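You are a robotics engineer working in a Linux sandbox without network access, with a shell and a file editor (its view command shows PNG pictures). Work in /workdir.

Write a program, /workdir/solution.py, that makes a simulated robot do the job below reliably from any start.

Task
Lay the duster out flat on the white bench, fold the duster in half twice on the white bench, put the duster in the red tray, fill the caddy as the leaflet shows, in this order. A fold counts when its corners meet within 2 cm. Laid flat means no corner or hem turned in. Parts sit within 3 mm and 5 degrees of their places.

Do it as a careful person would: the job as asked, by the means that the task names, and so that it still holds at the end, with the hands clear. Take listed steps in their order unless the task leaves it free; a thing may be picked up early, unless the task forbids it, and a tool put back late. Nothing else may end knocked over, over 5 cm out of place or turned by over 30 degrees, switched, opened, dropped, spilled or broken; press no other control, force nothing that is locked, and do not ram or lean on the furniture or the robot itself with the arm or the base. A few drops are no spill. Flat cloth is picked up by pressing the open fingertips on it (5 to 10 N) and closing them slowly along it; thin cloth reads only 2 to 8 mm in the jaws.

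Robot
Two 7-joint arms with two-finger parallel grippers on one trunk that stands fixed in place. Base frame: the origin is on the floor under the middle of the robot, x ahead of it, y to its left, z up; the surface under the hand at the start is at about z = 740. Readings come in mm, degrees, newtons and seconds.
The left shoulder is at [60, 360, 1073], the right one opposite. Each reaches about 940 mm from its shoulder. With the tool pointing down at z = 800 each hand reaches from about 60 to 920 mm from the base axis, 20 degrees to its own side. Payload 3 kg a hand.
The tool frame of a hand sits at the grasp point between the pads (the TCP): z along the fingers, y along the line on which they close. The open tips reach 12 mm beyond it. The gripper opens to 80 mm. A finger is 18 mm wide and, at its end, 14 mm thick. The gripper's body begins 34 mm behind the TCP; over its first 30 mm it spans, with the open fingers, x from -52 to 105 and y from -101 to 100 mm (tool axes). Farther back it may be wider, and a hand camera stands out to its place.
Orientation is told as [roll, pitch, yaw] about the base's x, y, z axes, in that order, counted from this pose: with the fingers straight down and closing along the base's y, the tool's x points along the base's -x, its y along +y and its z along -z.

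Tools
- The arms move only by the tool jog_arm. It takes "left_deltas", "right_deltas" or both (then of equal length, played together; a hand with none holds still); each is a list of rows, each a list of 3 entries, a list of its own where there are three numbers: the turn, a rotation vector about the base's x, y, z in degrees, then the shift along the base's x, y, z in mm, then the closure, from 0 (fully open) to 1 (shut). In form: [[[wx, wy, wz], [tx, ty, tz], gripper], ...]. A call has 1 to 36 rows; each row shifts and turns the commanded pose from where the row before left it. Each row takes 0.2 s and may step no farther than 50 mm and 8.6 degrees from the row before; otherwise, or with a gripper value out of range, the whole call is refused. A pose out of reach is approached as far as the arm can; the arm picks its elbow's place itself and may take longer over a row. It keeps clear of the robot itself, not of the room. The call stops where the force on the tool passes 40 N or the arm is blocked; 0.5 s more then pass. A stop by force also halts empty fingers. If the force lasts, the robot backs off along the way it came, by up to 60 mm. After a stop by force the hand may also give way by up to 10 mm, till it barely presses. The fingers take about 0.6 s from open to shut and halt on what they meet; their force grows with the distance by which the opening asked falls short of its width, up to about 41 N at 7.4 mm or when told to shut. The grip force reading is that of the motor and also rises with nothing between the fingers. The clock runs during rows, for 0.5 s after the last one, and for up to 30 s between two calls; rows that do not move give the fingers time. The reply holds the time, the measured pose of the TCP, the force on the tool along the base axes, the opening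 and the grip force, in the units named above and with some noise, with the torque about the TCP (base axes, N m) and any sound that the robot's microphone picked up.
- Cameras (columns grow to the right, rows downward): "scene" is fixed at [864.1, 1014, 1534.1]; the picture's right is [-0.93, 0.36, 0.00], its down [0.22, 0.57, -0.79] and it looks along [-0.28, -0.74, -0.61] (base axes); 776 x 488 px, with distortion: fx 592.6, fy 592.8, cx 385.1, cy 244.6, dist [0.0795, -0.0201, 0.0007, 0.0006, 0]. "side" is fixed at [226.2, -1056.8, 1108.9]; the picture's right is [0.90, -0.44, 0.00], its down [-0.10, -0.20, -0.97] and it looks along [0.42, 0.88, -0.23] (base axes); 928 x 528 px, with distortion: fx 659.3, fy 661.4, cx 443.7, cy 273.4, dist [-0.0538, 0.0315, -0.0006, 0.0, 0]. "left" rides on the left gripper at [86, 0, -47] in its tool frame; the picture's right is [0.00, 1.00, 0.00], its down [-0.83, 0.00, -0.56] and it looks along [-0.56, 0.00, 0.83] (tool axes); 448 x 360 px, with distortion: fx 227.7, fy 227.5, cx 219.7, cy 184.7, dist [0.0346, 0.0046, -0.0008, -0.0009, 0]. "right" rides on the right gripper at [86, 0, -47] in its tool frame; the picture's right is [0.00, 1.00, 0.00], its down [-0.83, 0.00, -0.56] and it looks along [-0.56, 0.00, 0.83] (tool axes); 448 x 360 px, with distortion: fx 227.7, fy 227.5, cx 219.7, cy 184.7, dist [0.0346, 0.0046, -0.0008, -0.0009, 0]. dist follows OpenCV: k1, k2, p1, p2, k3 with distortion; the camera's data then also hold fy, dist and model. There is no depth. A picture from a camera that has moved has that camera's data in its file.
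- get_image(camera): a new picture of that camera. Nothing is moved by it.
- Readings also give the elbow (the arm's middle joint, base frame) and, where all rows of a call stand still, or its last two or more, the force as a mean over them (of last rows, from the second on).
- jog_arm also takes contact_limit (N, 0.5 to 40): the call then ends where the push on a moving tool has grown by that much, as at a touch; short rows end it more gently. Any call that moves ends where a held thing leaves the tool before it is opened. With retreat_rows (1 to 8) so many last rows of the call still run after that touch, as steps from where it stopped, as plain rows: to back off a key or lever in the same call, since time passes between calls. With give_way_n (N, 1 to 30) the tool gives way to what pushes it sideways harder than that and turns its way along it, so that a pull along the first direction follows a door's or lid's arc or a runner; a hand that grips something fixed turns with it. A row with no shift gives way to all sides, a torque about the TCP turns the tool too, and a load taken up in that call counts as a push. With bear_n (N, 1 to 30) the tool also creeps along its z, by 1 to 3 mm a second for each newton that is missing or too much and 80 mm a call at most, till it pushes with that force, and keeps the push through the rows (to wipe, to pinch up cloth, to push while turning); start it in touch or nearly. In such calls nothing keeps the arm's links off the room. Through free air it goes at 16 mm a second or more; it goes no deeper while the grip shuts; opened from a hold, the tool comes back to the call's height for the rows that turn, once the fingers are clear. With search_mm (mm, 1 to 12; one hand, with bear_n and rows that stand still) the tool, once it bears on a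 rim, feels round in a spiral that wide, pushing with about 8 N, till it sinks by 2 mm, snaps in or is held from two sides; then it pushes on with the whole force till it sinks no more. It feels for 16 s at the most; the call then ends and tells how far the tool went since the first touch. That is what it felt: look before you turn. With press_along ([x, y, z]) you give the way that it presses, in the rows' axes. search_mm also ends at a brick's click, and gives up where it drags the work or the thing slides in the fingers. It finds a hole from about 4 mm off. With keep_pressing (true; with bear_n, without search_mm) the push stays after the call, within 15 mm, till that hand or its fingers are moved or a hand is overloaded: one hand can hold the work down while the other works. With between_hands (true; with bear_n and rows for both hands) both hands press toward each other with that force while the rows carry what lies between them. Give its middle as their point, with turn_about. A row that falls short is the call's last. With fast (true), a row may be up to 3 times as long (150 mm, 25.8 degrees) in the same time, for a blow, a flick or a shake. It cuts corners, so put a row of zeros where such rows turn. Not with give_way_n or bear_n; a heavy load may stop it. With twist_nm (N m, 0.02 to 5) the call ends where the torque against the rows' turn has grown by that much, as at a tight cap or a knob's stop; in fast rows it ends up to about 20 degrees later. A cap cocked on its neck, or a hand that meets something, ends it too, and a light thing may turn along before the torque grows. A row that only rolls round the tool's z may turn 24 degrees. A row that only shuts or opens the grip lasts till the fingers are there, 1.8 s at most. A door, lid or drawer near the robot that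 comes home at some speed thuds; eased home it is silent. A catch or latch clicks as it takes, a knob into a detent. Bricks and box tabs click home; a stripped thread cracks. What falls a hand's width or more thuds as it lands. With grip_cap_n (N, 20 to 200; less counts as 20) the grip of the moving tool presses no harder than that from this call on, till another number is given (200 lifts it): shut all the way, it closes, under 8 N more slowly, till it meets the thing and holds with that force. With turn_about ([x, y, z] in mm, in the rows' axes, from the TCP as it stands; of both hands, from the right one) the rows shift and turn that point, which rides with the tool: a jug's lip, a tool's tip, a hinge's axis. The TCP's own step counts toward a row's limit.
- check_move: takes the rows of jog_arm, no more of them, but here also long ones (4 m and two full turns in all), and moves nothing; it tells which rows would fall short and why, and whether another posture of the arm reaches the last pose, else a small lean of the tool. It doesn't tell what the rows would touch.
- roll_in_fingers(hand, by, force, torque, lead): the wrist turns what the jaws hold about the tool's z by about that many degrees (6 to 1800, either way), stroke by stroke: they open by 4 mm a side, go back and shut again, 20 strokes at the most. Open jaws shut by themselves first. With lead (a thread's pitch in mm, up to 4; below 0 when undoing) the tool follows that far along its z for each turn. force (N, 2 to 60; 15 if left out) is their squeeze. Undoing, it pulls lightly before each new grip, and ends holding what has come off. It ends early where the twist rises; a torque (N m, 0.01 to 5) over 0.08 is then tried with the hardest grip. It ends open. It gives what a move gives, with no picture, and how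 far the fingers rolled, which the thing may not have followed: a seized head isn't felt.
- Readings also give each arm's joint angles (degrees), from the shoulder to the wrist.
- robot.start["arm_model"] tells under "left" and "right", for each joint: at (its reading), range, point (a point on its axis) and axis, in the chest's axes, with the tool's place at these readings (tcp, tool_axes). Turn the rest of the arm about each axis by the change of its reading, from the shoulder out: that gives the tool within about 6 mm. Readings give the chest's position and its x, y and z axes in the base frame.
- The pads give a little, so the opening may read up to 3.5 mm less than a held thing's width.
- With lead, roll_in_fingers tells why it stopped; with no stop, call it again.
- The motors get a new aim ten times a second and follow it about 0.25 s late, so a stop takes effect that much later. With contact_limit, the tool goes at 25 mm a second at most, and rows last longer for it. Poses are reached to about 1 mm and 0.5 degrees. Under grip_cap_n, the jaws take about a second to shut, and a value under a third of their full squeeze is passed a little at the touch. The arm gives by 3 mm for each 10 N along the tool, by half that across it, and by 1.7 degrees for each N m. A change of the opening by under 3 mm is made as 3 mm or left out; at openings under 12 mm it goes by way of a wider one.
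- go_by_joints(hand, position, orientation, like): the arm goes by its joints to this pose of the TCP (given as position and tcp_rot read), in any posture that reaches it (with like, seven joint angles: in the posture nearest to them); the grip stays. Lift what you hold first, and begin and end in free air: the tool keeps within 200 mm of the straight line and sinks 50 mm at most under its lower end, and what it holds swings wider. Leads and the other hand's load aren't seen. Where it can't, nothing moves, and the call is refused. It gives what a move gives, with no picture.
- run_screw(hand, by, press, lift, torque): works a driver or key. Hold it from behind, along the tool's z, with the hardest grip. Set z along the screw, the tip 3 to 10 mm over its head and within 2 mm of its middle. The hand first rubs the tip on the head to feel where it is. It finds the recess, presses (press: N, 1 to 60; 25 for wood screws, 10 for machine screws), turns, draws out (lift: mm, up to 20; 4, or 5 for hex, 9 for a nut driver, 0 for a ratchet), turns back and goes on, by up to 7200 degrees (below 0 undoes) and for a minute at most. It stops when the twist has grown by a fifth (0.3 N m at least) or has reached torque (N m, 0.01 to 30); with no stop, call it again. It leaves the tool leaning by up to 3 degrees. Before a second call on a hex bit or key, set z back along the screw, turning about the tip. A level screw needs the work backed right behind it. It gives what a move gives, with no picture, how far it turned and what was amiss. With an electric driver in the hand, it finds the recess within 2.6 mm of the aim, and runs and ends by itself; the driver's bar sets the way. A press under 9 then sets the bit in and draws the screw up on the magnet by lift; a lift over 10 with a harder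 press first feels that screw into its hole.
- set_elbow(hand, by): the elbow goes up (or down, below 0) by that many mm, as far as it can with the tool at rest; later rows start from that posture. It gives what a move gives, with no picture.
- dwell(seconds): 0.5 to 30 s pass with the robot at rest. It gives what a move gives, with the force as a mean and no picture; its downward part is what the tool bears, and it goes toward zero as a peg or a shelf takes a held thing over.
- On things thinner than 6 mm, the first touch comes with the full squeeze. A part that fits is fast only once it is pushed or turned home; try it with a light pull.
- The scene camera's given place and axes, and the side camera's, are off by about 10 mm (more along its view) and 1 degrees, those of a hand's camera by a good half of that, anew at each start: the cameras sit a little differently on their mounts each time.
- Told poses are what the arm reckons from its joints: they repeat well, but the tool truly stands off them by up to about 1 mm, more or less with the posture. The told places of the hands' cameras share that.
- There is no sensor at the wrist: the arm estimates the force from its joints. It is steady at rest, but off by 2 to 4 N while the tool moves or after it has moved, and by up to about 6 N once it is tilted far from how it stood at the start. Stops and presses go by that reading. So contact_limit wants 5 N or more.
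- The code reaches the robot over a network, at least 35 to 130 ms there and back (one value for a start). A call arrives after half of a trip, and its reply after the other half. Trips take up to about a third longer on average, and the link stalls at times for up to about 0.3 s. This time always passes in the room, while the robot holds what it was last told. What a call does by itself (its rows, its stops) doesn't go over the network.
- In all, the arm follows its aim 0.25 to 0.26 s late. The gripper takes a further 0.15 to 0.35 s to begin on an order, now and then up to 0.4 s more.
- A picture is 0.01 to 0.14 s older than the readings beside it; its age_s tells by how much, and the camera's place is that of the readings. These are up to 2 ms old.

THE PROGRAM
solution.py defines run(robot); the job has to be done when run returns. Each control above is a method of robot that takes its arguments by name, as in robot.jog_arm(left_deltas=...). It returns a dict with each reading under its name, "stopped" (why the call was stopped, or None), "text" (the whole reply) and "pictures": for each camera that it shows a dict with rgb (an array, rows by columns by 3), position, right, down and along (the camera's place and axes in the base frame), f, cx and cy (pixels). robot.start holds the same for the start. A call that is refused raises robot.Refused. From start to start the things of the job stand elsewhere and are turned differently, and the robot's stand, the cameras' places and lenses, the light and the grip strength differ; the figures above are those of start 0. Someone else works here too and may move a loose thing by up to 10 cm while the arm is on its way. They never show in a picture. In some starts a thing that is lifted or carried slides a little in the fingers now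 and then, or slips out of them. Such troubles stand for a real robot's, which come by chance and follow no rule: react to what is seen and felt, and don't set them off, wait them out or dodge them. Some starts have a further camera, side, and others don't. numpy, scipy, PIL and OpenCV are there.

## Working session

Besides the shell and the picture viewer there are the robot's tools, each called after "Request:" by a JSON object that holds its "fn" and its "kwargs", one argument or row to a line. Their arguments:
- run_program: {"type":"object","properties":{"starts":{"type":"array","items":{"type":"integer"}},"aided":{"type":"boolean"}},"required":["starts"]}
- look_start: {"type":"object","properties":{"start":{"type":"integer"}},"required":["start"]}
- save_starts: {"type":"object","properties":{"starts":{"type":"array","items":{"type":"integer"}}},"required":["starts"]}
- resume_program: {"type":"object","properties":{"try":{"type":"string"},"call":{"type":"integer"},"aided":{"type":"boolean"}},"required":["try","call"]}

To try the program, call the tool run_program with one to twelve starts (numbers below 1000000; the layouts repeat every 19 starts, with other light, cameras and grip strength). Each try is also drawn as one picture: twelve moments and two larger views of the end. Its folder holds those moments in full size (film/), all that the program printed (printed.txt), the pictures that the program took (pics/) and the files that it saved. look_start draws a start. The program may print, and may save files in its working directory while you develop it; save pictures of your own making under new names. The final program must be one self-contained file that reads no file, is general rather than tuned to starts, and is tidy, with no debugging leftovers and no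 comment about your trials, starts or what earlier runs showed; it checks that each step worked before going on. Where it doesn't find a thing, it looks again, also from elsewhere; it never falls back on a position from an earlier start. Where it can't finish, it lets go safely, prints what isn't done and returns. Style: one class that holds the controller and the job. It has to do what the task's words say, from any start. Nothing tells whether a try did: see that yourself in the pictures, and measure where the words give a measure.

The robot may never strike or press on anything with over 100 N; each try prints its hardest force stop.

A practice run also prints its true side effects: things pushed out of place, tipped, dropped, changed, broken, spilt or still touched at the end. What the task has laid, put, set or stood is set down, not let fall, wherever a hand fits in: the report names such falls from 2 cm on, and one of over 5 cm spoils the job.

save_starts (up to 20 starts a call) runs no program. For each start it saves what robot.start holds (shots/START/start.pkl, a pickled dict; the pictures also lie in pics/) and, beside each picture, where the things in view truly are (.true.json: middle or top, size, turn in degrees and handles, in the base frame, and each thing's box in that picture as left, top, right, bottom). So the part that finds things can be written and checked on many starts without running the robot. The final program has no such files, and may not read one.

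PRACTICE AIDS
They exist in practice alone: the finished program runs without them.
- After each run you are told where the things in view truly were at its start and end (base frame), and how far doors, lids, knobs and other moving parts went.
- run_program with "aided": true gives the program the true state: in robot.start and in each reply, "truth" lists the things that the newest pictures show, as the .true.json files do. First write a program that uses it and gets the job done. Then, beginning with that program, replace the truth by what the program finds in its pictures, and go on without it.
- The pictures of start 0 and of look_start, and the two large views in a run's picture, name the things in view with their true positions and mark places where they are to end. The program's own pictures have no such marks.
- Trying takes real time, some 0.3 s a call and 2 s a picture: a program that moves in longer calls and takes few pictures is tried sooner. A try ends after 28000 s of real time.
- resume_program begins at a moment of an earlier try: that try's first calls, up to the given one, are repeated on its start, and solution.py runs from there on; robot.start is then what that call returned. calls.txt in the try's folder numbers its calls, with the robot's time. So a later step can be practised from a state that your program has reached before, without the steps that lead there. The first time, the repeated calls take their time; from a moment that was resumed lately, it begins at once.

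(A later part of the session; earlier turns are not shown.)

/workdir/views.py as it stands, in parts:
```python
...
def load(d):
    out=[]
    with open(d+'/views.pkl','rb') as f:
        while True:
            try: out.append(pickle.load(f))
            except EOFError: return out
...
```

```bash
cd /workdir; cat core.py
```

```text
import math

import cv2
import numpy as np
from scipy.optimize import least_squares
from scipy.spatial.transform import Rotation

HANDS = ('left', 'right')
UP = np.array([0.0, 0.0, 1.0])
AHEAD = np.array([1.0, 0.0, 0.0])
ACROSS = np.array([0.0, 1.0, 0.0])
FINGERS_DOWN = np.diag([-1.0, 1.0, -1.0])
SHOULDER = {'left': np.array([60.0, 360.0, 1073.0]), 'right': np.array([60.0, -360.0, 1073.0])}
MID_YAW = {'left': -45.0, 'right': 45.0}
BENCH = 740.0
TOUCH = BENCH + 14.0
SIDE = 333.0


def unit(v):
    v = np.asarray(v, float)
    return v / (np.linalg.norm(v) + 1e-12)


def at(p, z):
    return np.array([p[0], p[1], z], float)


def gap(a, b):
    return math.hypot(a[0] - b[0], a[1] - b[1])


def heading(v):
    return math.degrees(math.atan2(v[1], v[0]))


def ray(degrees):
    return np.array([math.cos(math.radians(degrees)), math.sin(math.radians(degrees)), 0.0])


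def wrap(degrees, period=360.0):
    return (degrees + period / 2) % period - period / 2


def spin(vector):
    return Rotation.from_rotvec(np.asarray(vector, float), degrees=True).as_matrix()


def facing(out, lean=0.0):
    """Fingers down, the camera on the side `out`, the hand leaning that way by `lean`."""
    out = unit(at(out, 0))
    return spin(lean * np.cross(UP, out)) @ spin((heading(out) - 180) * UP) @ FINGERS_DOWN


class Job:
    def __init__(self, robot):
        self.robot = robot
        self.now = robot.start
        self.closure = {h: 0.0 if self.width(h) > 70 else 1 - self.width(h) / 80 for h in HANDS}
        self.mount = {h: np.zeros(6) for h in HANDS}

    # ---------------------------------------------------------------- motion

    def note(self, *words):
        pass

    def place(self, hand):
        return np.array(self.now[hand + '_position'], float)

    def turn(self, hand):
        return Rotation.from_euler('xyz', self.now[hand + '_tcp_rot'], degrees=True).as_matrix() @ FINGERS_DOWN

    def width(self, hand):
        return float(self.now[hand + '_grip_width'])

    @staticmethod
    def split(hand, place, turn):
        """Tilt and yaw of a pose, the yaw counted so that the wrist never winds past its ends."""
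        axis = np.cross(-UP, turn[:, 2])
        tilt = unit(axis) * math.degrees(math.atan2(np.linalg.norm(axis), -turn[2, 2]))
        middle = heading(place - SHOULDER[hand]) + MID_YAW[hand]
        return tilt, middle + wrap(heading(-(spin(-tilt) @ turn)[:, 0]) - middle)

    def rows(self, ways, step):
        """Rows along straight legs through (place, turn, closure) marks; None keeps a value."""
        last = {h: (self.place(h), self.turn(h), self.closure[h]) for h in ways}
        rows = {h: [] for h in ways}
        for marks in zip(*ways.values()):
            legs, count = {}, 1
            for hand, mark in zip(ways, marks):
                start = last[hand]
                end = tuple(s if m is None else m for m, s in zip(tuple(mark) + (None, None), start))
                (tilt0, yaw0), (tilt1, yaw1) = self.split(hand, *start[:2]), self.split(hand, *end[:2])
                legs[hand] = (start, end, tilt0, yaw0, tilt1, yaw1)
                swing = math.hypot(np.linalg.norm(tilt1 - tilt0) + 0.3 * abs(yaw1 - yaw0), yaw1 - yaw0)
                count = max(count, math.ceil(np.linalg.norm(end[0] - start[0]) / step), math.ceil(swing / 8.3))
            for hand, (start, end, tilt0, yaw0, tilt1, yaw1) in legs.items():
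                before = start[1]
                for share in np.arange(1, count + 1) / count:
                    turn = spin(tilt0 + (tilt1 - tilt0) * share) @ spin((yaw0 + (yaw1 - yaw0) * share) * UP) @ FINGERS_DOWN
                    rows[hand].append([Rotation.from_matrix(turn @ before.T).as_rotvec(degrees=True).tolist(),
                                       ((end[0] - start[0]) / count).tolist(),
                                       float(start[2] + (end[2] - start[2]) * share)])
                    before = turn
                last[hand] = end
        return rows, last

    def jog(self, rows, **options):
        for first in range(0, len(next(iter(rows.values()))), 36):
            part = {h: r[first:first + 36] for h, r in rows.items()}
            self.now = self.robot.jog_arm(**{h + '_deltas': r for h, r in part.items()}, **options)
            for hand, r in part.items():
                self.closure[hand] = r[-1][2]
            if self.now['stopped']:
                self.note('STOP', self.now['stopped'][:100])
                return False
        return True

    def move(self, ways, step=45.0, rest=0, **options):
        """Moves the hands together through their marks; tells whether they all arrived."""
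        ways = {h: w if isinstance(w, list) else [w] for h, w in ways.items()}
        rows, goal = self.rows(ways, step)
        for hand in rows:
            rows[hand] += [[[0, 0, 0], [0, 0, 0], float(goal[hand][2])]] * rest
        if not self.jog(rows, **options):
            return False
        arrived = all(np.linalg.norm(self.place(h) - goal[h][0]) < 6 and
                      Rotation.from_matrix(self.turn(h) @ goal[h][1].T).magnitude() < 0.06 for h in rows)
        if not arrived:
            self.note('SHORT', {h: (self.place(h).round().tolist(), goal[h][0].round().tolist()) for h in rows},
                      [t[t.find('row'):][:150] for t in self.now['text'].split('\n') if 'out of reach' in t])
        return arrived

    def shift(self, steps, **options):
        return self.move({h: (self.place(h) + s,) for h, s in steps.items()}, **options)

    def jaws(self, widths, count=1, **options):
        return self.jog({h: [[[0, 0, 0], [0, 0, 0], 1 - w / 80]] * count for h, w in widths.items()}, **options)

    # ---------------------------------------------------------------- cameras

    def picture(self, camera):
        shot = self.robot.get_image(camera=camera)['pictures'][camera]
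        return {'camera': camera, 'rgb': np.asarray(shot['rgb']), 'place': np.array(shot['position'], float),
                'axes': np.column_stack([shot['right'], shot['down'], shot['along']]),
                'focal': np.array([shot['f'], shot.get('fy', shot['f'])]), 'centre': np.array([shot['cx'], shot['cy']]),
                'dist': np.array(shot.get('dist', np.zeros(5)), float)}

    def lens(self, view, mount=None):
        """The camera's place and axes, corrected by what is known of its mount."""
        mount = self.mount.get(view['camera'], np.zeros(6)) if mount is None else mount
        return view['place'] + view['axes'] @ mount[:3], view['axes'] @ spin(mount[3:])

    def project(self, view, points, mount=None):
        place, axes = self.lens(view, mount)
        local = (np.asarray(points, float) - place) @ axes
        depth = np.maximum(local[..., 2], 1e-3)
        x, y = np.clip(local[..., 0] / depth, -3, 3), np.clip(local[..., 1] / depth, -3, 3)
        k1, k2, p1, p2, k3 = view['dist']
        r2 = np.minimum(x * x + y * y, 2.5)
        radial = 1 + r2 * (k1 + r2 * (k2 + r2 * k3))
        return np.stack([x * radial + 2 * p1 * x * y + p2 * (r2 + 2 * x * x),
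                         y * radial + p1 * (r2 + 2 * y * y) + 2 * p2 * x * y], -1) * view['focal'] + view['centre']

    @staticmethod
    def sights(view, pixels):
        """Lines of sight through pixels, in the camera's own axes."""
        (fx, fy), (cx, cy) = view['focal'], view['centre']
        flat = cv2.undistortPoints(np.asarray(pixels, float).reshape(-1, 1, 2), np.array([[fx, 0, cx], [0, fy, cy], [0, 0, 1]]), view['dist'])
        return np.column_stack([flat[:, 0], np.ones(len(flat))])

    def on_level(self, view, pixels, z, mount=None):
        place, axes = self.lens(view, mount)
        lines = self.sights(view, pixels) @ axes.T
        return place + lines * ((z - place[2]) / np.minimum(lines[:, 2], -1e-3))[:, None]

    @staticmethod
    def aim(target, out, distance, slant=0.0):
        """The hand pose whose camera sees `target` clear of the fingers, from `slant` degrees toward `out`."""
        turn = facing(out, slant - 24)
        toward = spin(slant * np.cross(UP, unit(at(out, 0)))) @ UP
        return target + toward * distance - turn @ np.array([86.0, 0.0, -47.0]), turn

    @staticmethod
    def yellow(view):
        rgb = cv2.GaussianBlur(view['rgb'].astype(np.float32), (0, 0), 0.8)
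        red, green, blue = rgb[..., 0], rgb[..., 1], rgb[..., 2]
        chroma = np.minimum(red, green) - blue
        sure = (chroma > 0.17 * (red + green + blue) + 6) & (green > 0.68 * red) & (green < 1.15 * red)
        sure = cv2.erode(sure.astype(np.uint8), np.ones((3, 3), np.uint8)).astype(np.float32)
        weight = cv2.blur(sure, (9, 9))
        level = cv2.blur(chroma * sure, (9, 9)) / np.maximum(weight, 1e-4)
        return np.where(weight > 0.02, np.maximum(np.clip(chroma / np.maximum(level, 1), 0, 1), sure), 0).astype(np.float32)

    def duster_outline(self, view, near):
        """The outline, on the bench, of the yellow patch that is largest around `near`."""
        fine = cv2.resize(self.yellow(view), None, fx=3, fy=3, interpolation=cv2.INTER_CUBIC)
        best = None
        for contour in cv2.findContours((fine > 0.5).astype(np.uint8), cv2.RETR_EXTERNAL, cv2.CHAIN_APPROX_NONE)[0]:
            if len(contour) < 200:
                continue
            pixels = (contour[:, 0] - 1.0) / 3
            points = self.on_level(view, pixels, BENCH + 2)[:, :2]
            size = cv2.contourArea(points.astype(np.float32))
            if size > 9000 and gap(points.mean(0), near) < 420 and (best is None or size > best[0]):
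                best = size, points
        return None if best is None else self.resample(best[1])

    @staticmethod
    def resample(points):
        """A closed line, smoothed, counter-clockwise, with a point every 2 mm."""
        if cv2.contourArea(points.astype(np.float32), True) < 0:
            points = points[::-1]
        points = np.mean([np.roll(points, k, 0) for k in range(-3, 4)], 0)
        closed = np.vstack([points, points[:1]])
        run = np.r_[0, np.cumsum(np.linalg.norm(np.diff(closed, axis=0), axis=1))]
        marks = np.arange(0, run[-1], 2.0)
        return np.column_stack([np.interp(marks, run, closed[:, 0]), np.interp(marks, run, closed[:, 1]), np.zeros(len(marks))])

    # ---------------------------------------------------------------- the duster's shape

    @staticmethod
    def straight(outline, index, way, limit=170.0, slack=5.0):
        """How far the outline runs straight from a point, and in which direction."""
        points = outline[(index + way * np.arange(3, int(limit / 2) + 1)) % len(outline)]
        count = 12
        while count < len(points):
            along = unit(points[count] - points[0])
            if np.abs(np.cross(points[:count] - points[0], along)[:, 2]).max() > slack:
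                break
            count += 1
        count = max(12, count - 3)
        along = np.linalg.svd(points[:count] - points[:count].mean(0), full_matrices=False)[2][0]
        along = along * np.sign(along @ (points[count - 1] - points[0]))
        return 2.0 * (count + 2), along, points[:count].mean(0)

    def corners(self, outline):
        """The outline's pointed places, each with its two edges."""
        back, on = np.roll(outline, 12, 0) - outline, np.roll(outline, -12, 0) - outline
        opening = np.degrees(np.arctan2(np.cross(on, back)[:, 2], (on * back).sum(1))) % 360
        found = []
        for index in np.flatnonzero(opening < 135):
            if opening[index] > opening[(index + np.arange(-10, 11)) % len(outline)].min():
                continue
            (run0, edge0, mean0), (run1, edge1, mean1) = (self.straight(outline, index, way, 110) for way in (-1, 1))
            angle = (heading(edge0) - heading(edge1)) % 360
            tip = outline[index]
            if 30 < angle < 140:
                cross = mean0 + edge0 * np.cross(mean1 - mean0, edge1)[2] / np.cross(edge0, edge1)[2]
                tip = cross if gap(cross, tip) < 9 else tip
            found.append({'index': index, 'tip': tip, 'back': edge0, 'on': edge1, 'angle': angle, 'run': min(run0, run1),
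                          'blunt': gap(tip, outline[index])})
        return found

    def sheet(self, outline, length, breadth):
        """The four corners of an outline that is a clean rectangle of this size, else None."""
        box = cv2.boxPoints(cv2.minAreaRect(outline[:, :2].astype(np.float32)))
        box = np.column_stack([box, np.zeros(4)])
        if np.cross(box[1] - box[0], box[2] - box[1])[2] < 0:
            box = box[::-1]
        for _ in range(2):
            lines = []
            for a, b in zip(box, np.roll(box, -1, 0)):
                along = unit(b - a)
                run, off = (outline - a) @ along, np.cross(along, outline - a)[:, 2]
                points = outline[(run > 12) & (run < gap(a, b) - 12) & (np.abs(off) < 25)]
                if len(points) < 20:
                    return None
                lines.append((points.mean(0), np.linalg.svd(points - points.mean(0), full_matrices=False)[2][0]))
            box = np.array([m + e * np.cross(n - m, f)[2] / np.cross(e, f)[2] for (m, e), (n, f) in zip(lines[-1:] + lines[:-1], lines)])
        if (gap(box[0], box[1]) < gap(box[1], box[2])) != (length < breadth):
            box = np.roll(box, 1, 0)
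        sides = np.linalg.norm(box - np.roll(box, -1, 0), axis=1)
        stray = max(abs(cv2.pointPolygonTest(box[:, :2].astype(np.float32), (float(x), float(y)), True)) for x, y, _ in outline)
        blunt = max(np.linalg.norm(outline - corner, axis=1).min() for corner in box)
        self.note('sheet', box[:, :2].round().tolist(), sides.round(), 'stray %.1f blunt %.1f' % (stray, blunt))
        if np.abs(sides - [length, breadth] * 2).max() > 12 or stray > 8 or blunt > 11:
            return None
        return box

    # ---------------------------------------------------------------- handling cloth

    @staticmethod
    def rest_pose(hand):
        if hand == 'left':
            return np.array([420.0, 200.0, 1060.0]), facing(ACROSS)
        return np.array([430.0, -480.0, 1060.0]), facing(-ACROSS)

    def see_duster(self, near, distance=470.0):
        self.move({'left': [(at(self.place('left'), max(self.place('left')[2], 930)), None, 0.0), self.rest_pose('left')],
                   'right': [(at(self.place('right'), max(self.place('right')[2], 930)), None, 0.0),
                             self.aim(at(near, BENCH), -AHEAD, distance)]}, rest=1)
        return self.duster_outline(self.picture('right'), near)

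    def out_for(self, hand, place, closing):
        """The side for the camera, across the closing line, that leaves the wrist the most play."""
        out = np.cross(UP, unit(closing))
        middle = heading(place - SHOULDER[hand]) + MID_YAW[hand] + 180
        return out if out @ ray(middle) > 0 else -out

    def clearance(self, place, turn, opening=50.0):
        """The least distance between a hand at this pose and the things that stand on the bench."""
        least = 1000.0
        for spot, radius, top in self.obstacles:
            local = (np.array([at(spot, z) for z in np.linspace(BENCH, top, 7)]) - place) @ turn
            for low, high in (([-52, -101, -220], [105, 101, -34]), ([-9, -opening / 2 - 16, -34], [9, opening / 2 + 16, 12])):
                least = min(least, np.linalg.norm(np.maximum(0, np.maximum(low - local, local - high)), axis=1).min() - radius)
        return least

    def workable(self, hand, place, turn):
        wrist = place - 207 * turn[:, 2] - SHOULDER[hand]
        return 285 < np.linalg.norm(wrist[:2]) < 786 and self.clearance(at(place, TOUCH), turn) > 14

    def pinch(self, spots, opening=50.0):
        """Gathers cloth at each hand's (place, turn, drift); the tool drifts that far while it shuts."""
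        ajar = 1 - opening / 80
        ways = {}
        for hand, (place, turn, _) in spots.items():
            aside = at(turn[:, 0], 0) * 25 * (len(spots) - 1)
            ways[hand] = [(at(place + aside, 930), turn, ajar), (at(place, 820),), (at(place, TOUCH + 8),)]
        if not self.move(ways):
            return False
        self.jaws({h: opening for h in spots}, 4, bear_n=7)
        rows = {h: [[[0, 0, 0], (drift / 5 - 0.02 * UP).tolist(), ajar + (1 - ajar) * k / 5] for k in range(1, 6)] +
                   [[[0, 0, 0], [0, 0, 0], 1.0]] * 2 for h, (_, _, drift) in spots.items()}
        self.jog(rows, bear_n=7)
        self.shift({h: 20 * UP for h in spots})
        self.note('pinched', {h: self.width(h) for h in spots})
        if all(self.width(h) > 0.8 for h in spots):
            return True
        self.shift({h: -14 * UP for h in spots})
        self.let_go({h: -drift for h, (_, _, drift) in spots.items()})
        return False

    @staticmethod
    def spread_hands(middle, course, span, lean=0.0):
        """Poses of both hands on a level line that runs from the right hand to the left."""
        out = ray(course)
        return {'left': (middle + out * span / 2, facing(out, lean)), 'right': (middle - out * span / 2, facing(-out, lean))}

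    def line(self):
        left, right = self.place('left'), self.place('right')
        return (left + right) / 2, 100 + wrap(heading(left - right) - 100), gap(left, right)

    def carry(self, stations, lean, step=35.0, **options):
        """Carries cloth in both hands through (middle, course, span) stations without straining it."""
        poses, last = [], self.line()
        for station in stations:
            for share in np.linspace(0, 1, 2 + int(abs(station[1] - last[1]) / 14))[1:]:
                poses.append(self.spread_hands(*(a + (b - a) * share for a, b in zip(last, station)), lean))
            last = station
        return self.move({h: [p[h] for p in poses] for h in HANDS}, step, **options)

    def let_go(self, drifts, opening=44.0):
        rows = {h: [[[0, 0, 0], (drift / 4).tolist(), 1 - opening / 80 * k / 4] for k in range(1, 5)] +
                   [[[0, 0, 0], [0, 0, 0], 1 - opening / 80]] * 2 for h, drift in drifts.items()}
        self.jog(rows)
        self.shift({h: 60 * UP for h in drifts})

    def stretch(self, most):
        left, right = self.place('left'), self.place('right')
        reach = unit(left - right) * max(0.0, most - gap(left, right)) / 2
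        self.shift({'left': reach, 'right': -reach}, step=5, contact_limit=5)
        self.note('stretched', round(self.line()[2]))
        return self.line()[2]

    def draw_out(self, outline, turn_off=0.0):
        """Lifts the duster by one spot and draws it over the bench, so that a corner trails."""
        middle, best = outline.mean(0), None
        for index in range(0, len(outline), 6):
            inward = unit(middle - outline[index])
            place = outline[index] + inward * 30
            turn = facing(self.out_for('right', place, inward))
            cost = -inward @ ray(70 + turn_off) - min(self.clearance(at(place, TOUCH), turn), 50) / 30
            if self.workable('right', place, turn) and (best is None or cost < best[0]):
                best = cost, (place, turn, inward * 25)
        self.note('draw_out', best and best[1][0].round())
        if best is None or not self.pinch({'right': best[1]}):
            return
        here = self.place('right')
        start, end = np.array([self.zone[0] - 150, self.zone[1] + 70, 0]), self.zone + [110, -235, 0]
        self.move({'right': [(at([here[0] - 20, min(here[1], self.zone[1] - 30)], 820),), (at(start + [60, -30, 0], 1150), facing(-ACROSS)), (at(start, 1215),)]}, rest=1)
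        self.move({'right': [(at(start + (end - start) * 0.8, 850), facing(ray(-45))), (at(end, 775),)]}, 35)
        self.let_go({'right': np.zeros(3)})

    def hand_spots(self, a, b, inward, inset, margin):
        """Where both hands take hold near the points a and b, if they can."""
        for left, right in ((a, b), (b, a)):
            out = unit(left - right)
            if not 40 < heading(out) % 360 < 185:
                continue
            for lean in (10, 20) if gap(a, b) > 230 else (20,):
                spots = {h: (p - o * margin + inward * inset, facing(o, lean), inward * 25) for h, p, o in (('left', left, out), ('right', right, -out))}
                if all(self.workable(h, *spots[h][:2]) for h in HANDS):
                    return spots, lean
        return None

    def whole_hem(self, outline):
        """A hold at two square corners that have a whole hem between them."""
        area = cv2.contourArea(outline[:, :2].astype(np.float32)) / SIDE ** 2
        best, least = None, 50.0 + 120 * max(0.0, area - 0.7)
        corners = [c for c in self.corners(outline) if 62 < c['angle'] < 118]
        for a in corners:
            for b in corners:
                length = gap(a['tip'], b['tip'])
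                if area < 0.45 or not SIDE - 50 < length < SIDE + 15:
                    continue
                course = heading(b['tip'] - a['tip'])
                between = np.roll(outline, -a['index'], 0)[:(b['index'] - a['index']) % len(outline)]
                if np.abs(np.cross(ray(course), between - a['tip'])[:, 2]).max() > 32:
                    continue
                skew = abs(wrap(heading(a['on']) - course)), abs(wrap(heading(-b['back']) - course))
                cost = (abs(length - SIDE) / 2 + sum(skew) / 2 + abs(a['angle'] - 90) / 2 + abs(b['angle'] - 90) / 2 +
                        max(0, 70 - a['run']) / 4 + max(0, 70 - b['run']) / 4 + 8 * abs(ray(course)[0]) ** 3 + a['blunt'] + b['blunt'] - 8)
                hold = max(skew) < 25 and cost < least and self.hand_spots(a['tip'], b['tip'], ray(course + 90), self.inset, 13)
                if hold:
                    best, least = hold, cost
        return best

    def part_hem(self, outline):
        """A hold on the longest straight edge that trailed when the duster was last laid."""
        best, most = None, 0.0
        for corner in self.corners(outline):
            for way in (-1, 1):
                run, along, _ = self.straight(outline, corner['index'], way, SIDE, 9.0)
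                inward = np.cross(UP, along * way)
                for length in np.arange(run, 165, -25.0):
                    worth = length - 2 * abs(corner['angle'] - 90) - 0.4 * (corner['tip'][0] - outline[:, 0].min())
                    hold = inward[0] > 0.2 and worth > most and self.hand_spots(corner['tip'], corner['tip'] + along * length, inward, 34, 16)
                    if hold:
                        best, most = hold, worth
        return best

    def far_ends(self, outline):
        """A hold at two spots of the duster that lie as far apart as can be reached."""
        points = outline[::5]
        apart = np.linalg.norm(points[:, None] - points[None], axis=2)
        shape = outline[:, :2].astype(np.float32)
        for flat in np.argsort(-np.triu(apart), axis=None)[:3000:3]:
            a, b = points[flat // len(points)], points[flat % len(points)]
            inside = min(cv2.pointPolygonTest(shape, tuple(map(float, (p + unit(q - p) * 32)[:2])), True) for p, q in ((a, b), (b, a)))
            hold = gap(a, b) > 200 and inside > 13 and self.hand_spots(a, b, np.zeros(3), 0, 32)
            if hold:
                return hold
        return None

    def lay_out(self, spots, lean, span):
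        """Lifts the duster in both hands, takes up the slack and draws it over the bench's near edge."""
        if not self.pinch(spots):
            return
        middle, course, width = self.line()
        left = self.zone[1] + SIDE / 2 - 13
        self.carry([(at(middle + (self.zone - middle) * 0.4, 900), course, width),
                    (np.array([self.zone[0] - 60, self.zone[1], 1110.0]), 90, width)], lean, 45)
        span = self.stretch(400) - 6 if span is None else max(span, width)
        end = self.zone[0] + SIDE / 2 - 26
        begin = max(end - 430, 265)
        marks = [(begin, 1110), (begin + 25, 1010), (end - 105, 835), (end - 12, 784), (end + 3, 777), (end, TOUCH + 7)]
        self.carry([(np.array([x, left - max(span, 260) / 2, z]), 90, span) for x, z in marks], lean, 32)
        self.let_go({h: AHEAD * self.sweep for h in HANDS})

    def fold(self, a, b, end, course, way, lean, lead):
        """Lifts the duster by the line from a to b and lays it down doubled, its fold at `end`."""
        out = unit(a - b)
        forward = np.cross(out, UP) * np.sign(np.cross(ray(course), UP) @ way)
        spots = {h: (p - o * 15 - forward * lead, facing(o, lean), np.zeros(3)) for h, p, o in (('left', a, out), ('right', b, -out))}
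        if not self.pinch(spots):
            return False
        middle, start, span = self.line()
        self.carry([(at(middle, 945), start, span), (at(end - way * 215, 945), course, span)], lean, 30)
        marks = [(165, 890), (70, 803), (20, 772), (0, TOUCH + 8)]
        done = self.carry([(at(end - way * back, z), course, span) for back, z in marks], lean, 25)
        self.let_go({h: way * 8 for h in HANDS}, 32)
        return done
```

```bash
cd /workdir; cat dev.py setup.py e10.py e11.py t6.py t7.py top.py views.py truth.py; cat e7.py
```

```text
import time, pickle, json, traceback
class Spy:
    def __init__(s, robot): s.r = robot; s.start = robot.start; s.Refused = robot.Refused; s.truth = {}; s.n = 0; s.take(robot.start)
    def take(s, rep):
        for t in rep.get('truth', []) or []: s.truth[t['name'] + ('_top' if 'top' in t else '')] = t
        return rep
    def __getattr__(s, k):
        def f(**kw):
            s.n += 1
            return s.take(getattr(s.r, k)(**kw))
        return f
class Dev(Job):
    def __init__(self, robot):
        self.t0 = time.time(); self.shots = []
        super().__init__(Spy(robot)); self.T = self.robot.truth
    def note(self, *a):
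        with open('log.txt', 'a') as f: print('[%3d %5.1f|%4.0f]' % (self.robot.n, self.now['time'], time.time() - self.t0), *a, file=f)
    def picture(self, cam):
        v = super().picture(cam); v['truth'] = json.loads(json.dumps(self.T)); v['n'] = self.robot.n
        if cam in HANDS: v['tcp'] = self.place(cam); v['turn'] = self.turn(cam); v['width'] = self.width(cam)
        with open('views.pkl', 'ab') as f: pickle.dump(v, f)
        return v
    def duster(self, tag=''):
        d = self.T.get('duster')
        if d: self.note('TRUE', tag, np.array(d['own_corners'], int).tolist(), 'top', d['top_z'], 'open', d['lies_open']); return np.array(d['own_corners'])

SIZES = {'bottle': (20, 105), 'tube': (14, 102), 'can': (17, 108), 'loupe': (15, 58), 'block': (24, 65), 'pot': (23, 60), 'brush': (17, 82)}
def setup(robot, slide=True):
    j = Dev(robot); T = j.T
    B = np.array(T['white bench_top']['top']); j.B = B
    j.obstacles = [(np.array(v['centre']), SIZES[k.split()[-1]][0], BENCH + SIZES[k.split()[-1]][1]) for k, v in T.items() if k.split()[-1] in SIZES]
    ys = [o[0][1] - o[1] for o in j.obstacles]
    if B[0] < 660: ys.append(B[1] + 10)
    park = min(B[0] + 90, 830)
    j.zone = np.array([min(max(B[0] - 340 + 185, 520), park - 187), np.clip(min(ys) - 285, B[1] - 260, -220), 0])
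    j.rng = np.random.default_rng(int(j.place('left').sum() * 10))
    if not slide: return j
    tray = np.array(T['red tray']['centre']); R = facing(-ACROSS)
    j.move({'right': [(at([450, -350], 1000), R, 0.5)], 'left': [j.rest_pose('left')]})
    for side, goal in ([(1, [tray[0] + 110, tray[1] - 90])] if tray[0] < 480 else []) + [(-1, [park + 122, tray[1] - 90])]:
        g = tray + [119 * side, 0, 0]
        j.move({'right': [(at(g, 830), R, 0.5), (at(g, 761),)]}, 35); j.jaws({'right': 0})
        j.move({'right': [(at([g[0] + 40, goal[1]], 762),), (at([goal[0] + 119 * side, goal[1]], 762),)]}, 35)
        j.jaws({'right': 40}); j.shift({'right': np.array([-10, 0, 80])}); tray = at(goal, 0)
    return j
def spreadc(c): return round(max(np.linalg.norm(a - b) for a in c for b in c))
def folds(j, box):
    c = np.array(j.T['duster']['own_corners']); off = at(c.mean(0) - box.mean(0), 0); box = box + off; j.note('camera off', off.round(1))
    mids = (box + np.roll(box, -1, 0)) / 2
    a, b = max(((mids[k], mids[(k + 2) % 4]) for k in range(4)), key=lambda p: (p[0] - p[1]) @ ray(100))
    course = 150; way = ray(course - 90)
    if not j.fold(a, b, j.zone + [0, -10, 0] + way * 62, course, way, 10, 4.5): return
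    o = j.see_duster(j.zone, 400); c = j.duster('fold1'); box = j.sheet(o, SIDE, 171)
    k = np.argsort(c @ ray(course)); j.note('FOLD1', [((c[p] - c[q]) @ np.column_stack([way, ray(course)])).round().tolist() for p, q in (k[:2], k[2:])])
    if box is None: return
    box = box + off; mids = (box + np.roll(box, -1, 0)) / 2
    a, b = sorted((mids[0], mids[2]), key=lambda p: -p @ way); way = AHEAD
    if not j.fold(a, b, j.zone + way * 70, 90, way, 19, 4.5): return
    o = j.see_duster(j.zone, 330); c = j.duster('fold2'); box = j.sheet(o, 172, 171); j.note('FOLD2', spreadc(c), (c - c.mean(0)).round()[:, :2].tolist())
    return box

def run(robot):
    j = setup(robot); last = 'start'; best = 0; stale = 0; near = (np.array(j.T['duster']['centre']) + j.zone) / 2
    while time.time() - j.t0 < 1300:
        o = j.see_duster(near); j.duster('look'); near = j.zone
        if o is None: j.note('lost'); return
        j.inset = float(j.rng.choice([0, 8])); j.sweep = float(j.rng.choice([8, 22]))
        area = cv2.contourArea(o[:, :2].astype(np.float32)) / SIDE ** 2
        box = j.sheet(o, SIDE, SIDE) if area > 0.85 else None
        if box is not None:
            j.note('FLAT'); folds(j, box); last = 'start'; best = 0; continue
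        stale = stale + 1 if area < min(best + 0.04, 0.8) and last != 'D' else 0; best = max(best, area)
        kind, hold = 'D', None
        if last != 'start' and stale < 2:
            for kind, finder in (('H', j.whole_hem), ('E', j.part_hem), ('T', j.far_ends)):
                hold = (kind == 'T' or last != 'D') and finder(o)
                if hold: break
        if not hold: kind = 'D'; best = 0
        j.note('DO', kind, 'area %.2f' % area, j.inset, j.sweep, hold and [hold[0][h][0].round()[:2].tolist() for h in HANDS])
        if hold: j.lay_out(*hold, {'H': SIDE - 30, 'E': 0, 'T': None}[kind])
        else: j.draw_out(o, 0 if last == 'start' else j.rng.uniform(-60, 60))
        last = kind

def run(robot):
    j = Dev(robot); T = j.T
    tray = at(T['red tray']['centre'], BENCH); caddy = at(T['cleaning caddy']['centre'], BENCH + 30)
    j.move({h: (at(j.place(h), max(j.place(h)[2], 1100)),) for h in HANDS})
    R = [(at([540, -330], BENCH), 180, 500, 0), (tray, 180, 290, 0), (tray, 270, 330, 10), (tray + [0, 60, 0], 350, 400, 5), (tray + [60, -60, 0], 225, 420, 25), (tray, 130, 330, 0), (tray + [0, 100, 0], 180, 470, 0), (tray, 290, 330, 0)]
    L = [(at([520, 280], BENCH), 180, 500, 0), (at([470, 140], BENCH), 130, 400, 15), (at([470, 440], BENCH), 200, 400, 15), (caddy, 180, 290, 10), (caddy, 260, 310, 10), (caddy + [-80, 0, 0], 90, 360, 20), (caddy, 10, 340, 0), (at([480, 280], BENCH), 90, 470, 30)]
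    for r, l in zip(R, L):
        ok = j.move({'right': j.aim(r[0], ray(r[1]), r[2], r[3]), 'left': j.aim(l[0], ray(l[1]), l[2], l[3])}, rest=1)
        j.note('view', r[1:], l[1:], ok)
        j.picture('right'); j.picture('left')
    txt = j.robot.check_move(left_deltas=[[[0, 0, 0], [0, -300, -200], 0], [[0, 0, 0], [0, -300, 0], 0]], right_deltas=[[[0, 0, 0], [0, 0, -100], 0]] * 2)
    j.note({k: v for k, v in txt.items() if k != 'pictures'})
import sys,glob,time,numpy as np,cv2
from views import load,grid
exec(open('src/a_head.py').read()+open('src/c_see.py').read())
np.set_printoptions(precision=1,suppress=True,linewidth=220)
for d in sorted(glob.glob('runs/013*')):
    t0=time.time(); j=Job.__new__(Job); j.mount={h:np.zeros(6) for h in HANDS}
    A=[j.toned(v) for v in load(d)]; T={k.split()[-1]:v for k,v in A[-1]['truth'].items()}; tp=lambda k:np.r_[T[k]['centre'][:2],T[k]['yaw']]
    R=[v for v in A if v['camera']=='right']; L=[v for v in A if v['camera']=='left']; L=[L[k] for k in (0,1,2,4,5,6)]
    def err(p,k,per): e=p-tp(k); e[2]=wrap(e[2],per); return e
    p,s=j.search(R[:1],TRAY,(300,-650),(900,100),16); o='tray %s %.2f'%(err(p,'tray',90),s); p,ag=j.settle(R,TRAY,p,(12,6,3,2),'right'); o+=' %s %.2f'%(err(p,'tray',90),ag.min())
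    o+=' edge %.0f %.0f'%(p[0]-j.bench_edge(R,p,-AHEAD)-T['bench_top']['top'][0]+340,p[1]-j.bench_edge(R,p,-ACROSS)-T['bench_top']['top'][1]+590)
    p,s=j.search(L[:1],CADDY,(330,-50),(850,650),16); o+=' caddy %s %.2f'%(err(p,'caddy',180),s); p,ag=j.settle(L,CADDY,p,(12,6,3,2),'left'); p=j.label_side(L,p); o+=' %s %.2f'%(err(p,'caddy',360),np.nanmin(ag)); cad=p
    q,s=j.search(L,LEAFLET,(600,-150),(1000,600),8); tl=tp('leaflet'); tl[:2]=posed(np.array([102.5,-96.5,0]),tl)[:2]; o+=' leaf %s %.2f'%(q-tl,s)
    print(d[-2:],o); o='    '
    for k,th in PARTS.items():
        th=stance(th); p,s=j.search(L+R[:1],th,(250,-150),(850,680),6); p2,ag=j.settle(L,th,p); e=err(p2,k,180); o+='%s %.2f (%.0f) %s  '%(k,s,gap(p,tp(k)),e[:2] if th['round'] else e)
    print(o,'%.1fs'%(time.time()-t0))
import sys,glob,time,pickle,numpy as np,cv2
from views import load,grid
exec(open('src/a_head.py').read()+open('src/c_see.py').read())
np.set_printoptions(precision=1,suppress=True,linewidth=220)
for d,m,x in pickle.load(open('v/cal13.pkl','rb')):
    j=Job.__new__(Job); j.mount={'left':m,'right':np.zeros(6)}
    A=[j.toned(v) for v in load(d) if v['camera']=='left']; T={k.split()[-1]:v for k,v in A[-1]['truth'].items()}; tp=lambda k:np.r_[T[k]['centre'][:2],T[k]['yaw']]
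    L=[A[k] for k in (0,1,2,4,5,6)]; B=np.array(T['bench_top']['top']); o=d[-2:]
    for k,th in PARTS.items():
        th=stance(th); p,s=j.search(L,th,tp(k)-20,tp(k)+20,6); q,f=j.search(L,th,B[:2]+(-330,-150),B[:2]+(150,580),6,[(tp(k),45),(np.array(T['duster']['centre']),80)])
        near=min(T,key=lambda n:gap(T[n].get('centre',(0,0)),q))
        o+=' %s %.2f/%.2f(%s)'%(k,s,f,near[:4])
    print(o)
# top-down rectified views: python3 top.py cols px_per_mm run[:a-b] ...
import sys,numpy as np,cv2
from views import load,grid
exec(open('core.py').read())
J=Job.__new__(Job); J.mount={}
def rect(v,c=None,half=260,s=0.8,z=742):
    if c is None:
        c=np.array(v['truth']['duster']['centre'][:2])
    n=int(2*half*s); g=(np.arange(n)+.5)/s-half
    X=c[0]-g[:,None]+0*g[None]; Y=c[1]-g[None]+0*g[:,None]
    uv=J.project(v,np.stack([X,Y,X*0+z],-1)).astype(np.float32)
    im=cv2.remap(v['rgb'],uv[...,0],uv[...,1],cv2.INTER_CUBIC)
    return im,(lambda p:(int((c[1]-p[1]+half)*s),int((c[0]-p[0]+half)*s)))
if __name__=='__main__':
    ims=[];L=[]
    for d in sys.argv[3:]:
        d,_,sel=d.partition(':'); V=load('runs/'+d)
        if sel:
            if '-' in sel: a,b=map(int,sel.split('-')); V=[v for v in V if a<=v['n']<=b]
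            else: V=[v for v in V if v['n'] in map(int,sel.split(','))]
        for v in V:
            if 'duster' not in v['truth']: continue
            im,f=rect(v,s=float(sys.argv[2]),half=230)
            for k,p in enumerate(v['truth']['duster']['own_corners']): cv2.circle(im,f(p),2,(255,0,0) if p[2]<746 else (0,0,255),-1)
            ims.append(im); L.append('%s %d'%(d[9:],v['n']))
    grid(ims,int(sys.argv[1]),1.0,labels=L)
import pickle,glob,sys,numpy as np,cv2
def load(d):
    out=[]
    with open(d+'/views.pkl','rb') as f:
        while True:
            try: out.append(pickle.load(f))
            except EOFError: return out
def grid(ims,cols,scale,out='v/a.png',labels=None):
    T=[]
    for i,im in enumerate(ims):
        im=cv2.resize(np.ascontiguousarray(im),None,fx=scale,fy=scale,interpolation=cv2.INTER_AREA if scale<1 else cv2.INTER_CUBIC)
        if T: im=cv2.resize(im,T[0].shape[1::-1])
        if labels: cv2.putText(im,str(labels[i]),(2,12),0,0.42,(255,0,0),1)
        T.append(im)
    while len(T)%cols: T.append(T[0]*0)
    cv2.imwrite(out,np.vstack([np.hstack(T[i:i+cols]) for i in range(0,len(T),cols)])[:,:,::-1])
if __name__=='__main__':
    ims=[];L=[]
    for d in sys.argv[3:]:
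        d,_,sel=d.partition(':'); V=load('runs/'+d)
        if sel and sel[0].isalpha(): V=[v for v in V if v['camera']==sel]
        elif sel:
            a,b=map(int,sel.split('-')); V=[v for v in V if a<=v['n']<=b]
        ims+=[v['rgb'] for v in V]; L+=['%s %d'%(d[9:],v['n']) for v in V]
    grid(ims,int(sys.argv[1]),float(sys.argv[2]),labels=L)
import json,glob,pickle
def truth(i):
    T={}
    for f in sorted(glob.glob(f'shots/{i}/pics/*.true.json')):
        for t in json.load(open(f))['things']:
            k=t['name']+('_top' if 'top' in t else '')
            T.setdefault(k,t)
    return T
if __name__=='__main__':
  for i in range(19):
    T=truth(i); s=pickle.load(open(f'shots/{i}/start.pkl','rb'))
    print(i,'bench',T['white bench_top']['top'],T['white bench_top']['yaw'],'tray',T['red tray']['centre'][:2],T['red tray']['yaw'],'caddy',T['cleaning caddy']['centre'][:2],T['cleaning caddy']['yaw'],'leaf',T['leaflet']['centre'][:2],T['leaflet']['yaw'],'dust',T['duster']['centre'],T['duster']['lies_open'], 'chest',s['chest position'])
    print('     ',{k.split()[-1]:[int(x) for x in v['centre'][:2]] for k,v in T.items() if k.split()[-1] in 'bottle tube can loupe block pot brush'.split()}, s['left_position'],s['right_position'])

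def run(robot):
    x = X(robot)
    c = x.duster(); c[:, 2] = 0; nl, nr, fl, fr = c[order(c)]
    u = unit(fl - nl + fr - nr); v = unit(nl - nr)
    a, b = (nl + fl) / 2 - 16 * v, (nr + fr) / 2 + 16 * v
    mid_pinch(x, a, b); x.duster('pinched')
    w = np.linalg.norm(a - b); m = (a + b) / 2; v = unit(a - b)
    follow(x, [hold_line(x, P(m, 950), v, w)], step=30)
    ang = 140; d = dirv(ang - 90); end = np.array([570, -230, 0]) + d * 70
    follow(x, [hold_line(x, P(m + (end - d * 190 - m) * t, 950), dirv(90 + (ang - 90) * t), w) for t in (.25, .5, .75, 1)], step=30)
    lay_fold(x, end, ang, d, w); x.duster('laid')
    x.grip(left=0.6, right=0.6)
    x.go(left=(x.pos('left') + [0, 0, 130], None), right=(x.pos('right') + [0, 0, 130], None))
    c = x.duster('fold1'); x.say('calls')
    M = P(c.mean(0), 0); O = M + d * 160
    mid_pinch(x, O - d * 12, M + d * 14, tilt=12); x.duster('pinched'); x.pic('right'); x.pic('left')
    a, b = x.pos('left'), x.pos('right'); w = np.linalg.norm(a - b); m = (a + b) / 2
    follow(x, [hold_line(x, P(m, 830), d, w, 12)], step=20); x.pic('right'); x.duster('up')
    follow(x, [hold_line(x, P(m, 950), d, w, 12)], step=20); x.pic('right'); x.duster('hang')
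    e = dirv(ang - 180); end = np.array([600, -260, 0])
    follow(x, [hold_line(x, P(end - e * 190, 950), d, w, 12)], step=30)
    lay_fold(x, end, ang - 90, e, w, 12, 767); x.duster('laid'); x.pic('right')
    x.grip(left=0.6, right=0.6)
    x.go(left=(x.pos('left') + [0, 30, 100], None), right=(x.pos('right') + [0, -30, 100], None)); x.pic('right'); x.pic('left')
    x.go(left=(x.pos('left') + [0, 200, 100], None), right=([560, -260, 930], rpy(0, 20, 0), 0)); x.pic('right'); x.duster('fold2')
```

View /workdir/start0/pics/000_scene.png

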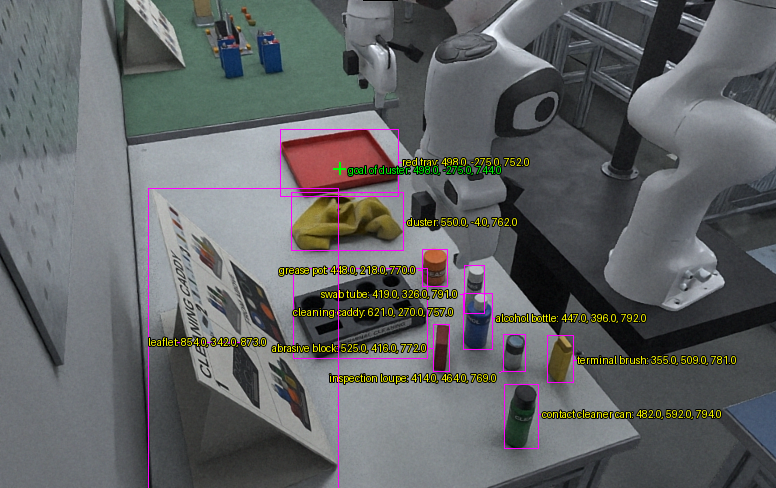

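```bash
cd /workdir; python3 truth.py | cut -c1-260; python3 - <<'E'
import pickle
s=pickle.load(open('shots/0/start.pkl','rb'))
print(s.keys()); print(s['arm_model']['left'])
E
```

```text
0 bench [648.0, 50.0, 740.0] -90.0 tray [498.0, -275.0] -90.0 caddy [621.0, 270.0] -176.0 leaf [854.0, 342.0] -87.0 dust [550.0, -4.0, 762.0] 0.28 chest [-0.2, -0.0, 1073.0]
      {'bottle': [447, 396], 'tube': [419, 326], 'can': [482, 592], 'loupe': [414, 464], 'block': [525, 416], 'pot': [448, 218], 'brush': [355, 509]} [531.5, 413.0, 1001.1] [480.9, -65.5, 1024.0]
1 bench [698.0, -50.0, 740.0] -90.0 tray [548.0, -375.0] -90.0 caddy [615.0, 269.0] 142.0 leaf [860.0, 168.0] -90.0 dust [618.0, -84.0, 762.0] 0.21 chest [0.1, -0.0, 1072.9]
      {'bottle': [440, 329], 'tube': [372, 362], 'can': [422, 74], 'loupe': [432, 415], 'block': [587, 87], 'pot': [399, 484], 'brush': [522, 475]} [509.3, 281.1, 1052.1] [478.7, -78.6, 1051.4]
2 bench [648.0, -50.0, 740.0] -90.0 tray [498.0, -375.0] -90.0 caddy [627.0, 150.0] -177.0 leaf [866.0, 223.0] -90.0 dust [625.0, -122.0, 760.0] 0.24 chest [-0.1, 0.0, 1072.8]
      {'bottle': [479, 39], 'tube': [410, 399], 'can': [435, 150], 'loupe': [435, 295], 'block': [541, 294], 'pot': [480, 481], 'brush': [360, 384]} [593.2, 357.9, 987.6] [571.8, -142.9, 1041.2]
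dict_keys(['stopped', 'text', 'time', 'left_position', 'left_tcp_rot', 'left_wrist_force', 'left_torque', 'left_grip_width', 'left_finger_force', 'left_joint angles', 'left_elbow', 'right_position', 'right_tcp_rot', 'right_wrist_force', 'right_torque', 'right_grip_width', 'right_finger_force', 'right_joint angles', 'right_elbow', 'chest position', 'chest axes', 'pictures', 'arm_model'])
{'at': [-6.95, -7.24, 0.54, 138.09, 0.09, 49.2, -6.42], 'range': [[-164.0, 164.0], [-99.0, 99.0], [-164.0, 164.0], [6.0, 174.0], [-164.0, 164.0], [-33.0, 179.0], [-209.0, 119.0]], 'point': [[60.0, 360.0, 0.0], [60.0, 360.0, 0.0], [20.5, 355.2, 313.5], [101.8, 364.3, 323.9], [444.1, 403.0, 135.1], [444.1, 403.0, 135.1], [531.4, 412.9, 28.0]], 'axis': [[0.0, 0.0, -1.0], [-0.1209, 0.9927, 0.0], [0.125, 0.0152, -0.992], [-0.1117, 0.9937, 0.0012], [-0.7516, -0.0853, 0.6541], [-0.1128, 0.9936, -0.0001], [0.0009, 0.0002, 1.0]], 'slides': [False, False, False, False, False, False, False], 'tcp': [531.3, 412.9, -72.0], 'tool_axes': [[-1.0, -0.001, 0.0009], [-0.001, 1.0, -0.0002], [-0.0009, -0.0002, -1.0]]}Traceback (most recent call last):
  File "/workdir/truth.py", line 12, in <module>
    print(i,'bench',T['white bench_top']['top'],T['white bench_top']['yaw'],'tray',T['red tray']['centre'][:2],T['red tray']['yaw'],'caddy',T['cleaning caddy']['centre'][:2],T['cleaning caddy']['yaw'],'leaf',T['leaflet']['centre'][:2],T['leaflet']['yaw'],'dust',T['duster']['centre'],T['duster']['lies_open'], 'chest',s['chest position'])
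                                                                                                                                                                                                                ~^^^^^^^^^^^
KeyError: 'leaflet'
```

```bash
cd /workdir; python3 top.py 8 0.42 012_start0 012_start1 012_start2 012_start3; cat runs/012_start0/log.txt | cut -c1-170 | head -70
```

```text
[  8  15.8|  26] TRUE look [[452, 65, 750], [511, -35, 742], [512, -84, 755], [622, 50, 741]] top 815.0 open 0.28
[  8  15.8|  26] DO D area 0.26 0.0 8.0 None
[  8  15.8|  26] draw_out [529. -81.   0.]
[ 12  26.5|  57] pinched {'right': 2.8}
[ 18  42.9| 118] TRUE look [[464, -173, 741], [527, -287, 766], [684, -514, 741], [449, -326, 741]] top 787.0 open 0.33
[ 18  42.9| 118] DO T area 0.32 0.0 8.0 [[463.0, -209.0], [653.0, -490.0]]
[ 22  67.4| 196] pinched {'left': 1.8, 'right': 3.0}
[ 24  72.5| 221] stretched 399
[ 29  85.7| 274] TRUE look [[648, -20, 741], [526, -283, 751], [686, -482, 743], [464, -275, 741]] top 766.0 open 0.58
[ 29  85.7| 274] DO E area 0.56 0.0 22.0 [[657.0, -54.0], [480.0, -271.0]]
[ 33  93.5| 296] pinched {'left': 2.2, 'right': 2.5}
[ 39 109.3| 349] TRUE look [[654, -49, 744], [392, -51, 750], [381, -383, 745], [666, -380, 747]] top 756.0 open 0.89
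[ 39 109.3| 349] sheet [[382.0, -46.0], [374.0, -379.0], [674.0, -377.0], [676.0, -47.0]] [332. 299. 329. 294.] stray 4.9 blunt 3.3
[ 39 109.3| 349] DO H area 0.89 8.0 8.0 [[390.0, -58.0], [385.0, -365.0]]
[ 43 117.8| 371] pinched {'left': 2.0, 'right': 2.5}
[ 49 132.8| 419] TRUE look [[351, -60, 741], [681, -60, 749], [699, -384, 748], [370, -395, 741]] top 754.0 open 0.99
[ 49 132.8| 419] sheet [[345.0, -57.0], [364.0, -395.0], [697.0, -376.0], [676.0, -49.0]] [338. 333. 327. 332.] stray 4.2 blunt 6.0
[ 49 132.8| 419] FLAT
[ 49 132.8| 419] camera off [ 4.7 -5.4  0. ]
[ 53 150.2| 474] pinched {'left': 2.2, 'right': 2.5}
[ 59 165.8| 526] TRUE fold1 [[333, -204, 741], [375, -238, 747], [699, -324, 746], [618, -382, 741]] top 767.0 open 0.55
[ 59 165.8| 526] sheet [[333.0, -212.0], [652.0, -399.0], [723.0, -213.0], [402.0, -80.0]] [371. 199. 347. 149.] stray 36.6 blunt 43.0
[ 59 165.8| 526] FOLD1 [[91.0, -41.0], [-8.0, -53.0]]
[ 61 167.2| 532] TRUE look [[333, -204, 741], [375, -238, 747], [699, -324, 746], [618, -382, 741]] top 767.0 open 0.55
[ 61 167.2| 532] DO D area 0.54 8.0 8.0 None
[ 61 167.2| 532] draw_out [ 510. -285.    0.]
[ 65 174.1| 550] pinched {'right': 3.0}
[ 71 190.9| 622] TRUE look [[668, -417, 741], [656, -392, 744], [622, -296, 742], [604, -339, 742]] top 783.0 open 0.28
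[ 71 190.9| 622] DO T area 0.27 0.0 8.0 [[524.0, -333.0], [661.0, -449.0]]
[ 75 212.4| 704] pinched {'left': 2.8, 'right': 3.2}
[ 77 217.7| 733] STOP stopped in row 5 (right hand): the force on the tool changed by as much as was asked; the commanded 
[ 77 217.7| 733] stretched 200
[ 82 231.4| 787] TRUE look [[550, -389, 744], [698, -272, 745], [625, -118, 741], [653, -202, 753]] top 780.0 open 0.33
[ 82 231.4| 787] DO T area 0.32 8.0 8.0 [[665.0, -95.0], [536.0, -337.0]]
[ 86 254.6| 875] pinched {'left': 4.8, 'right': 2.5}
[ 88 259.4| 899] STOP stopped in row 8 (right hand): the force on the tool changed by as much as was asked; the commanded 
[ 88 259.4| 899] stretched 326
[ 93 272.5| 948] TRUE look [[681, -418, 742], [432, -255, 741], [635, -6, 741], [591, -128, 752]] top 777.0 open 0.59
[ 93 272.5| 948] DO H area 0.58 8.0 8.0 [[620.0, -24.0], [439.0, -251.0]]
[ 97 281.0| 972] pinched {'left': 2.0, 'right': 2.0}
[103 296.6|1027] TRUE look [[352, -390, 741], [670, -369, 749], [679, -47, 744], [362, -69, 756]] top 756.0 open 0.99
[103 296.6|1027] sheet [[670.0, -43.0], [337.0, -60.0], [345.0, -387.0], [672.0, -375.0]] [334. 326. 327. 332.] stray 7.2 blunt 10.1
[103 296.6|1027] FLAT
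[103 296.6|1027] camera off [10.  -2.5  0. ]
[107 310.8|1068] pinched {'left': 2.0, 'right': 0.5}
[112 319.4|1092] TRUE look [[354, -387, 741], [669, -364, 749], [666, -41, 744], [379, -62, 756]] top 757.0 open 0.94
[112 319.4|1092] sheet [[661.0, -39.0], [352.0, -58.0], [344.0, -385.0], [673.0, -371.0]] [309. 327. 329. 333.] stray 7.5 blunt 10.4
[112 319.4|1092] DO D area 0.95 8.0 22.0 None
[112 319.4|1092] draw_out [ 459. -352.    0.]
[116 327.4|1109] pinched {'right': 2.5}
[122 344.6|1168] TRUE look [[649, -416, 751], [561, -319, 749], [529, -214, 741], [490, -355, 741]] top 778.0 open 0.37
[122 344.6|1168] DO T area 0.37 8.0 22.0 [[485.0, -232.0], [625.0, -462.0]]
[126 368.9|1250] pinched {'left': 3.5, 'right': 3.2}
[128 373.6|1271] STOP stopped in row 8 (right hand): the force on the tool changed by as much as was asked; the commanded 
[128 373.6|1271] stretched 320
```

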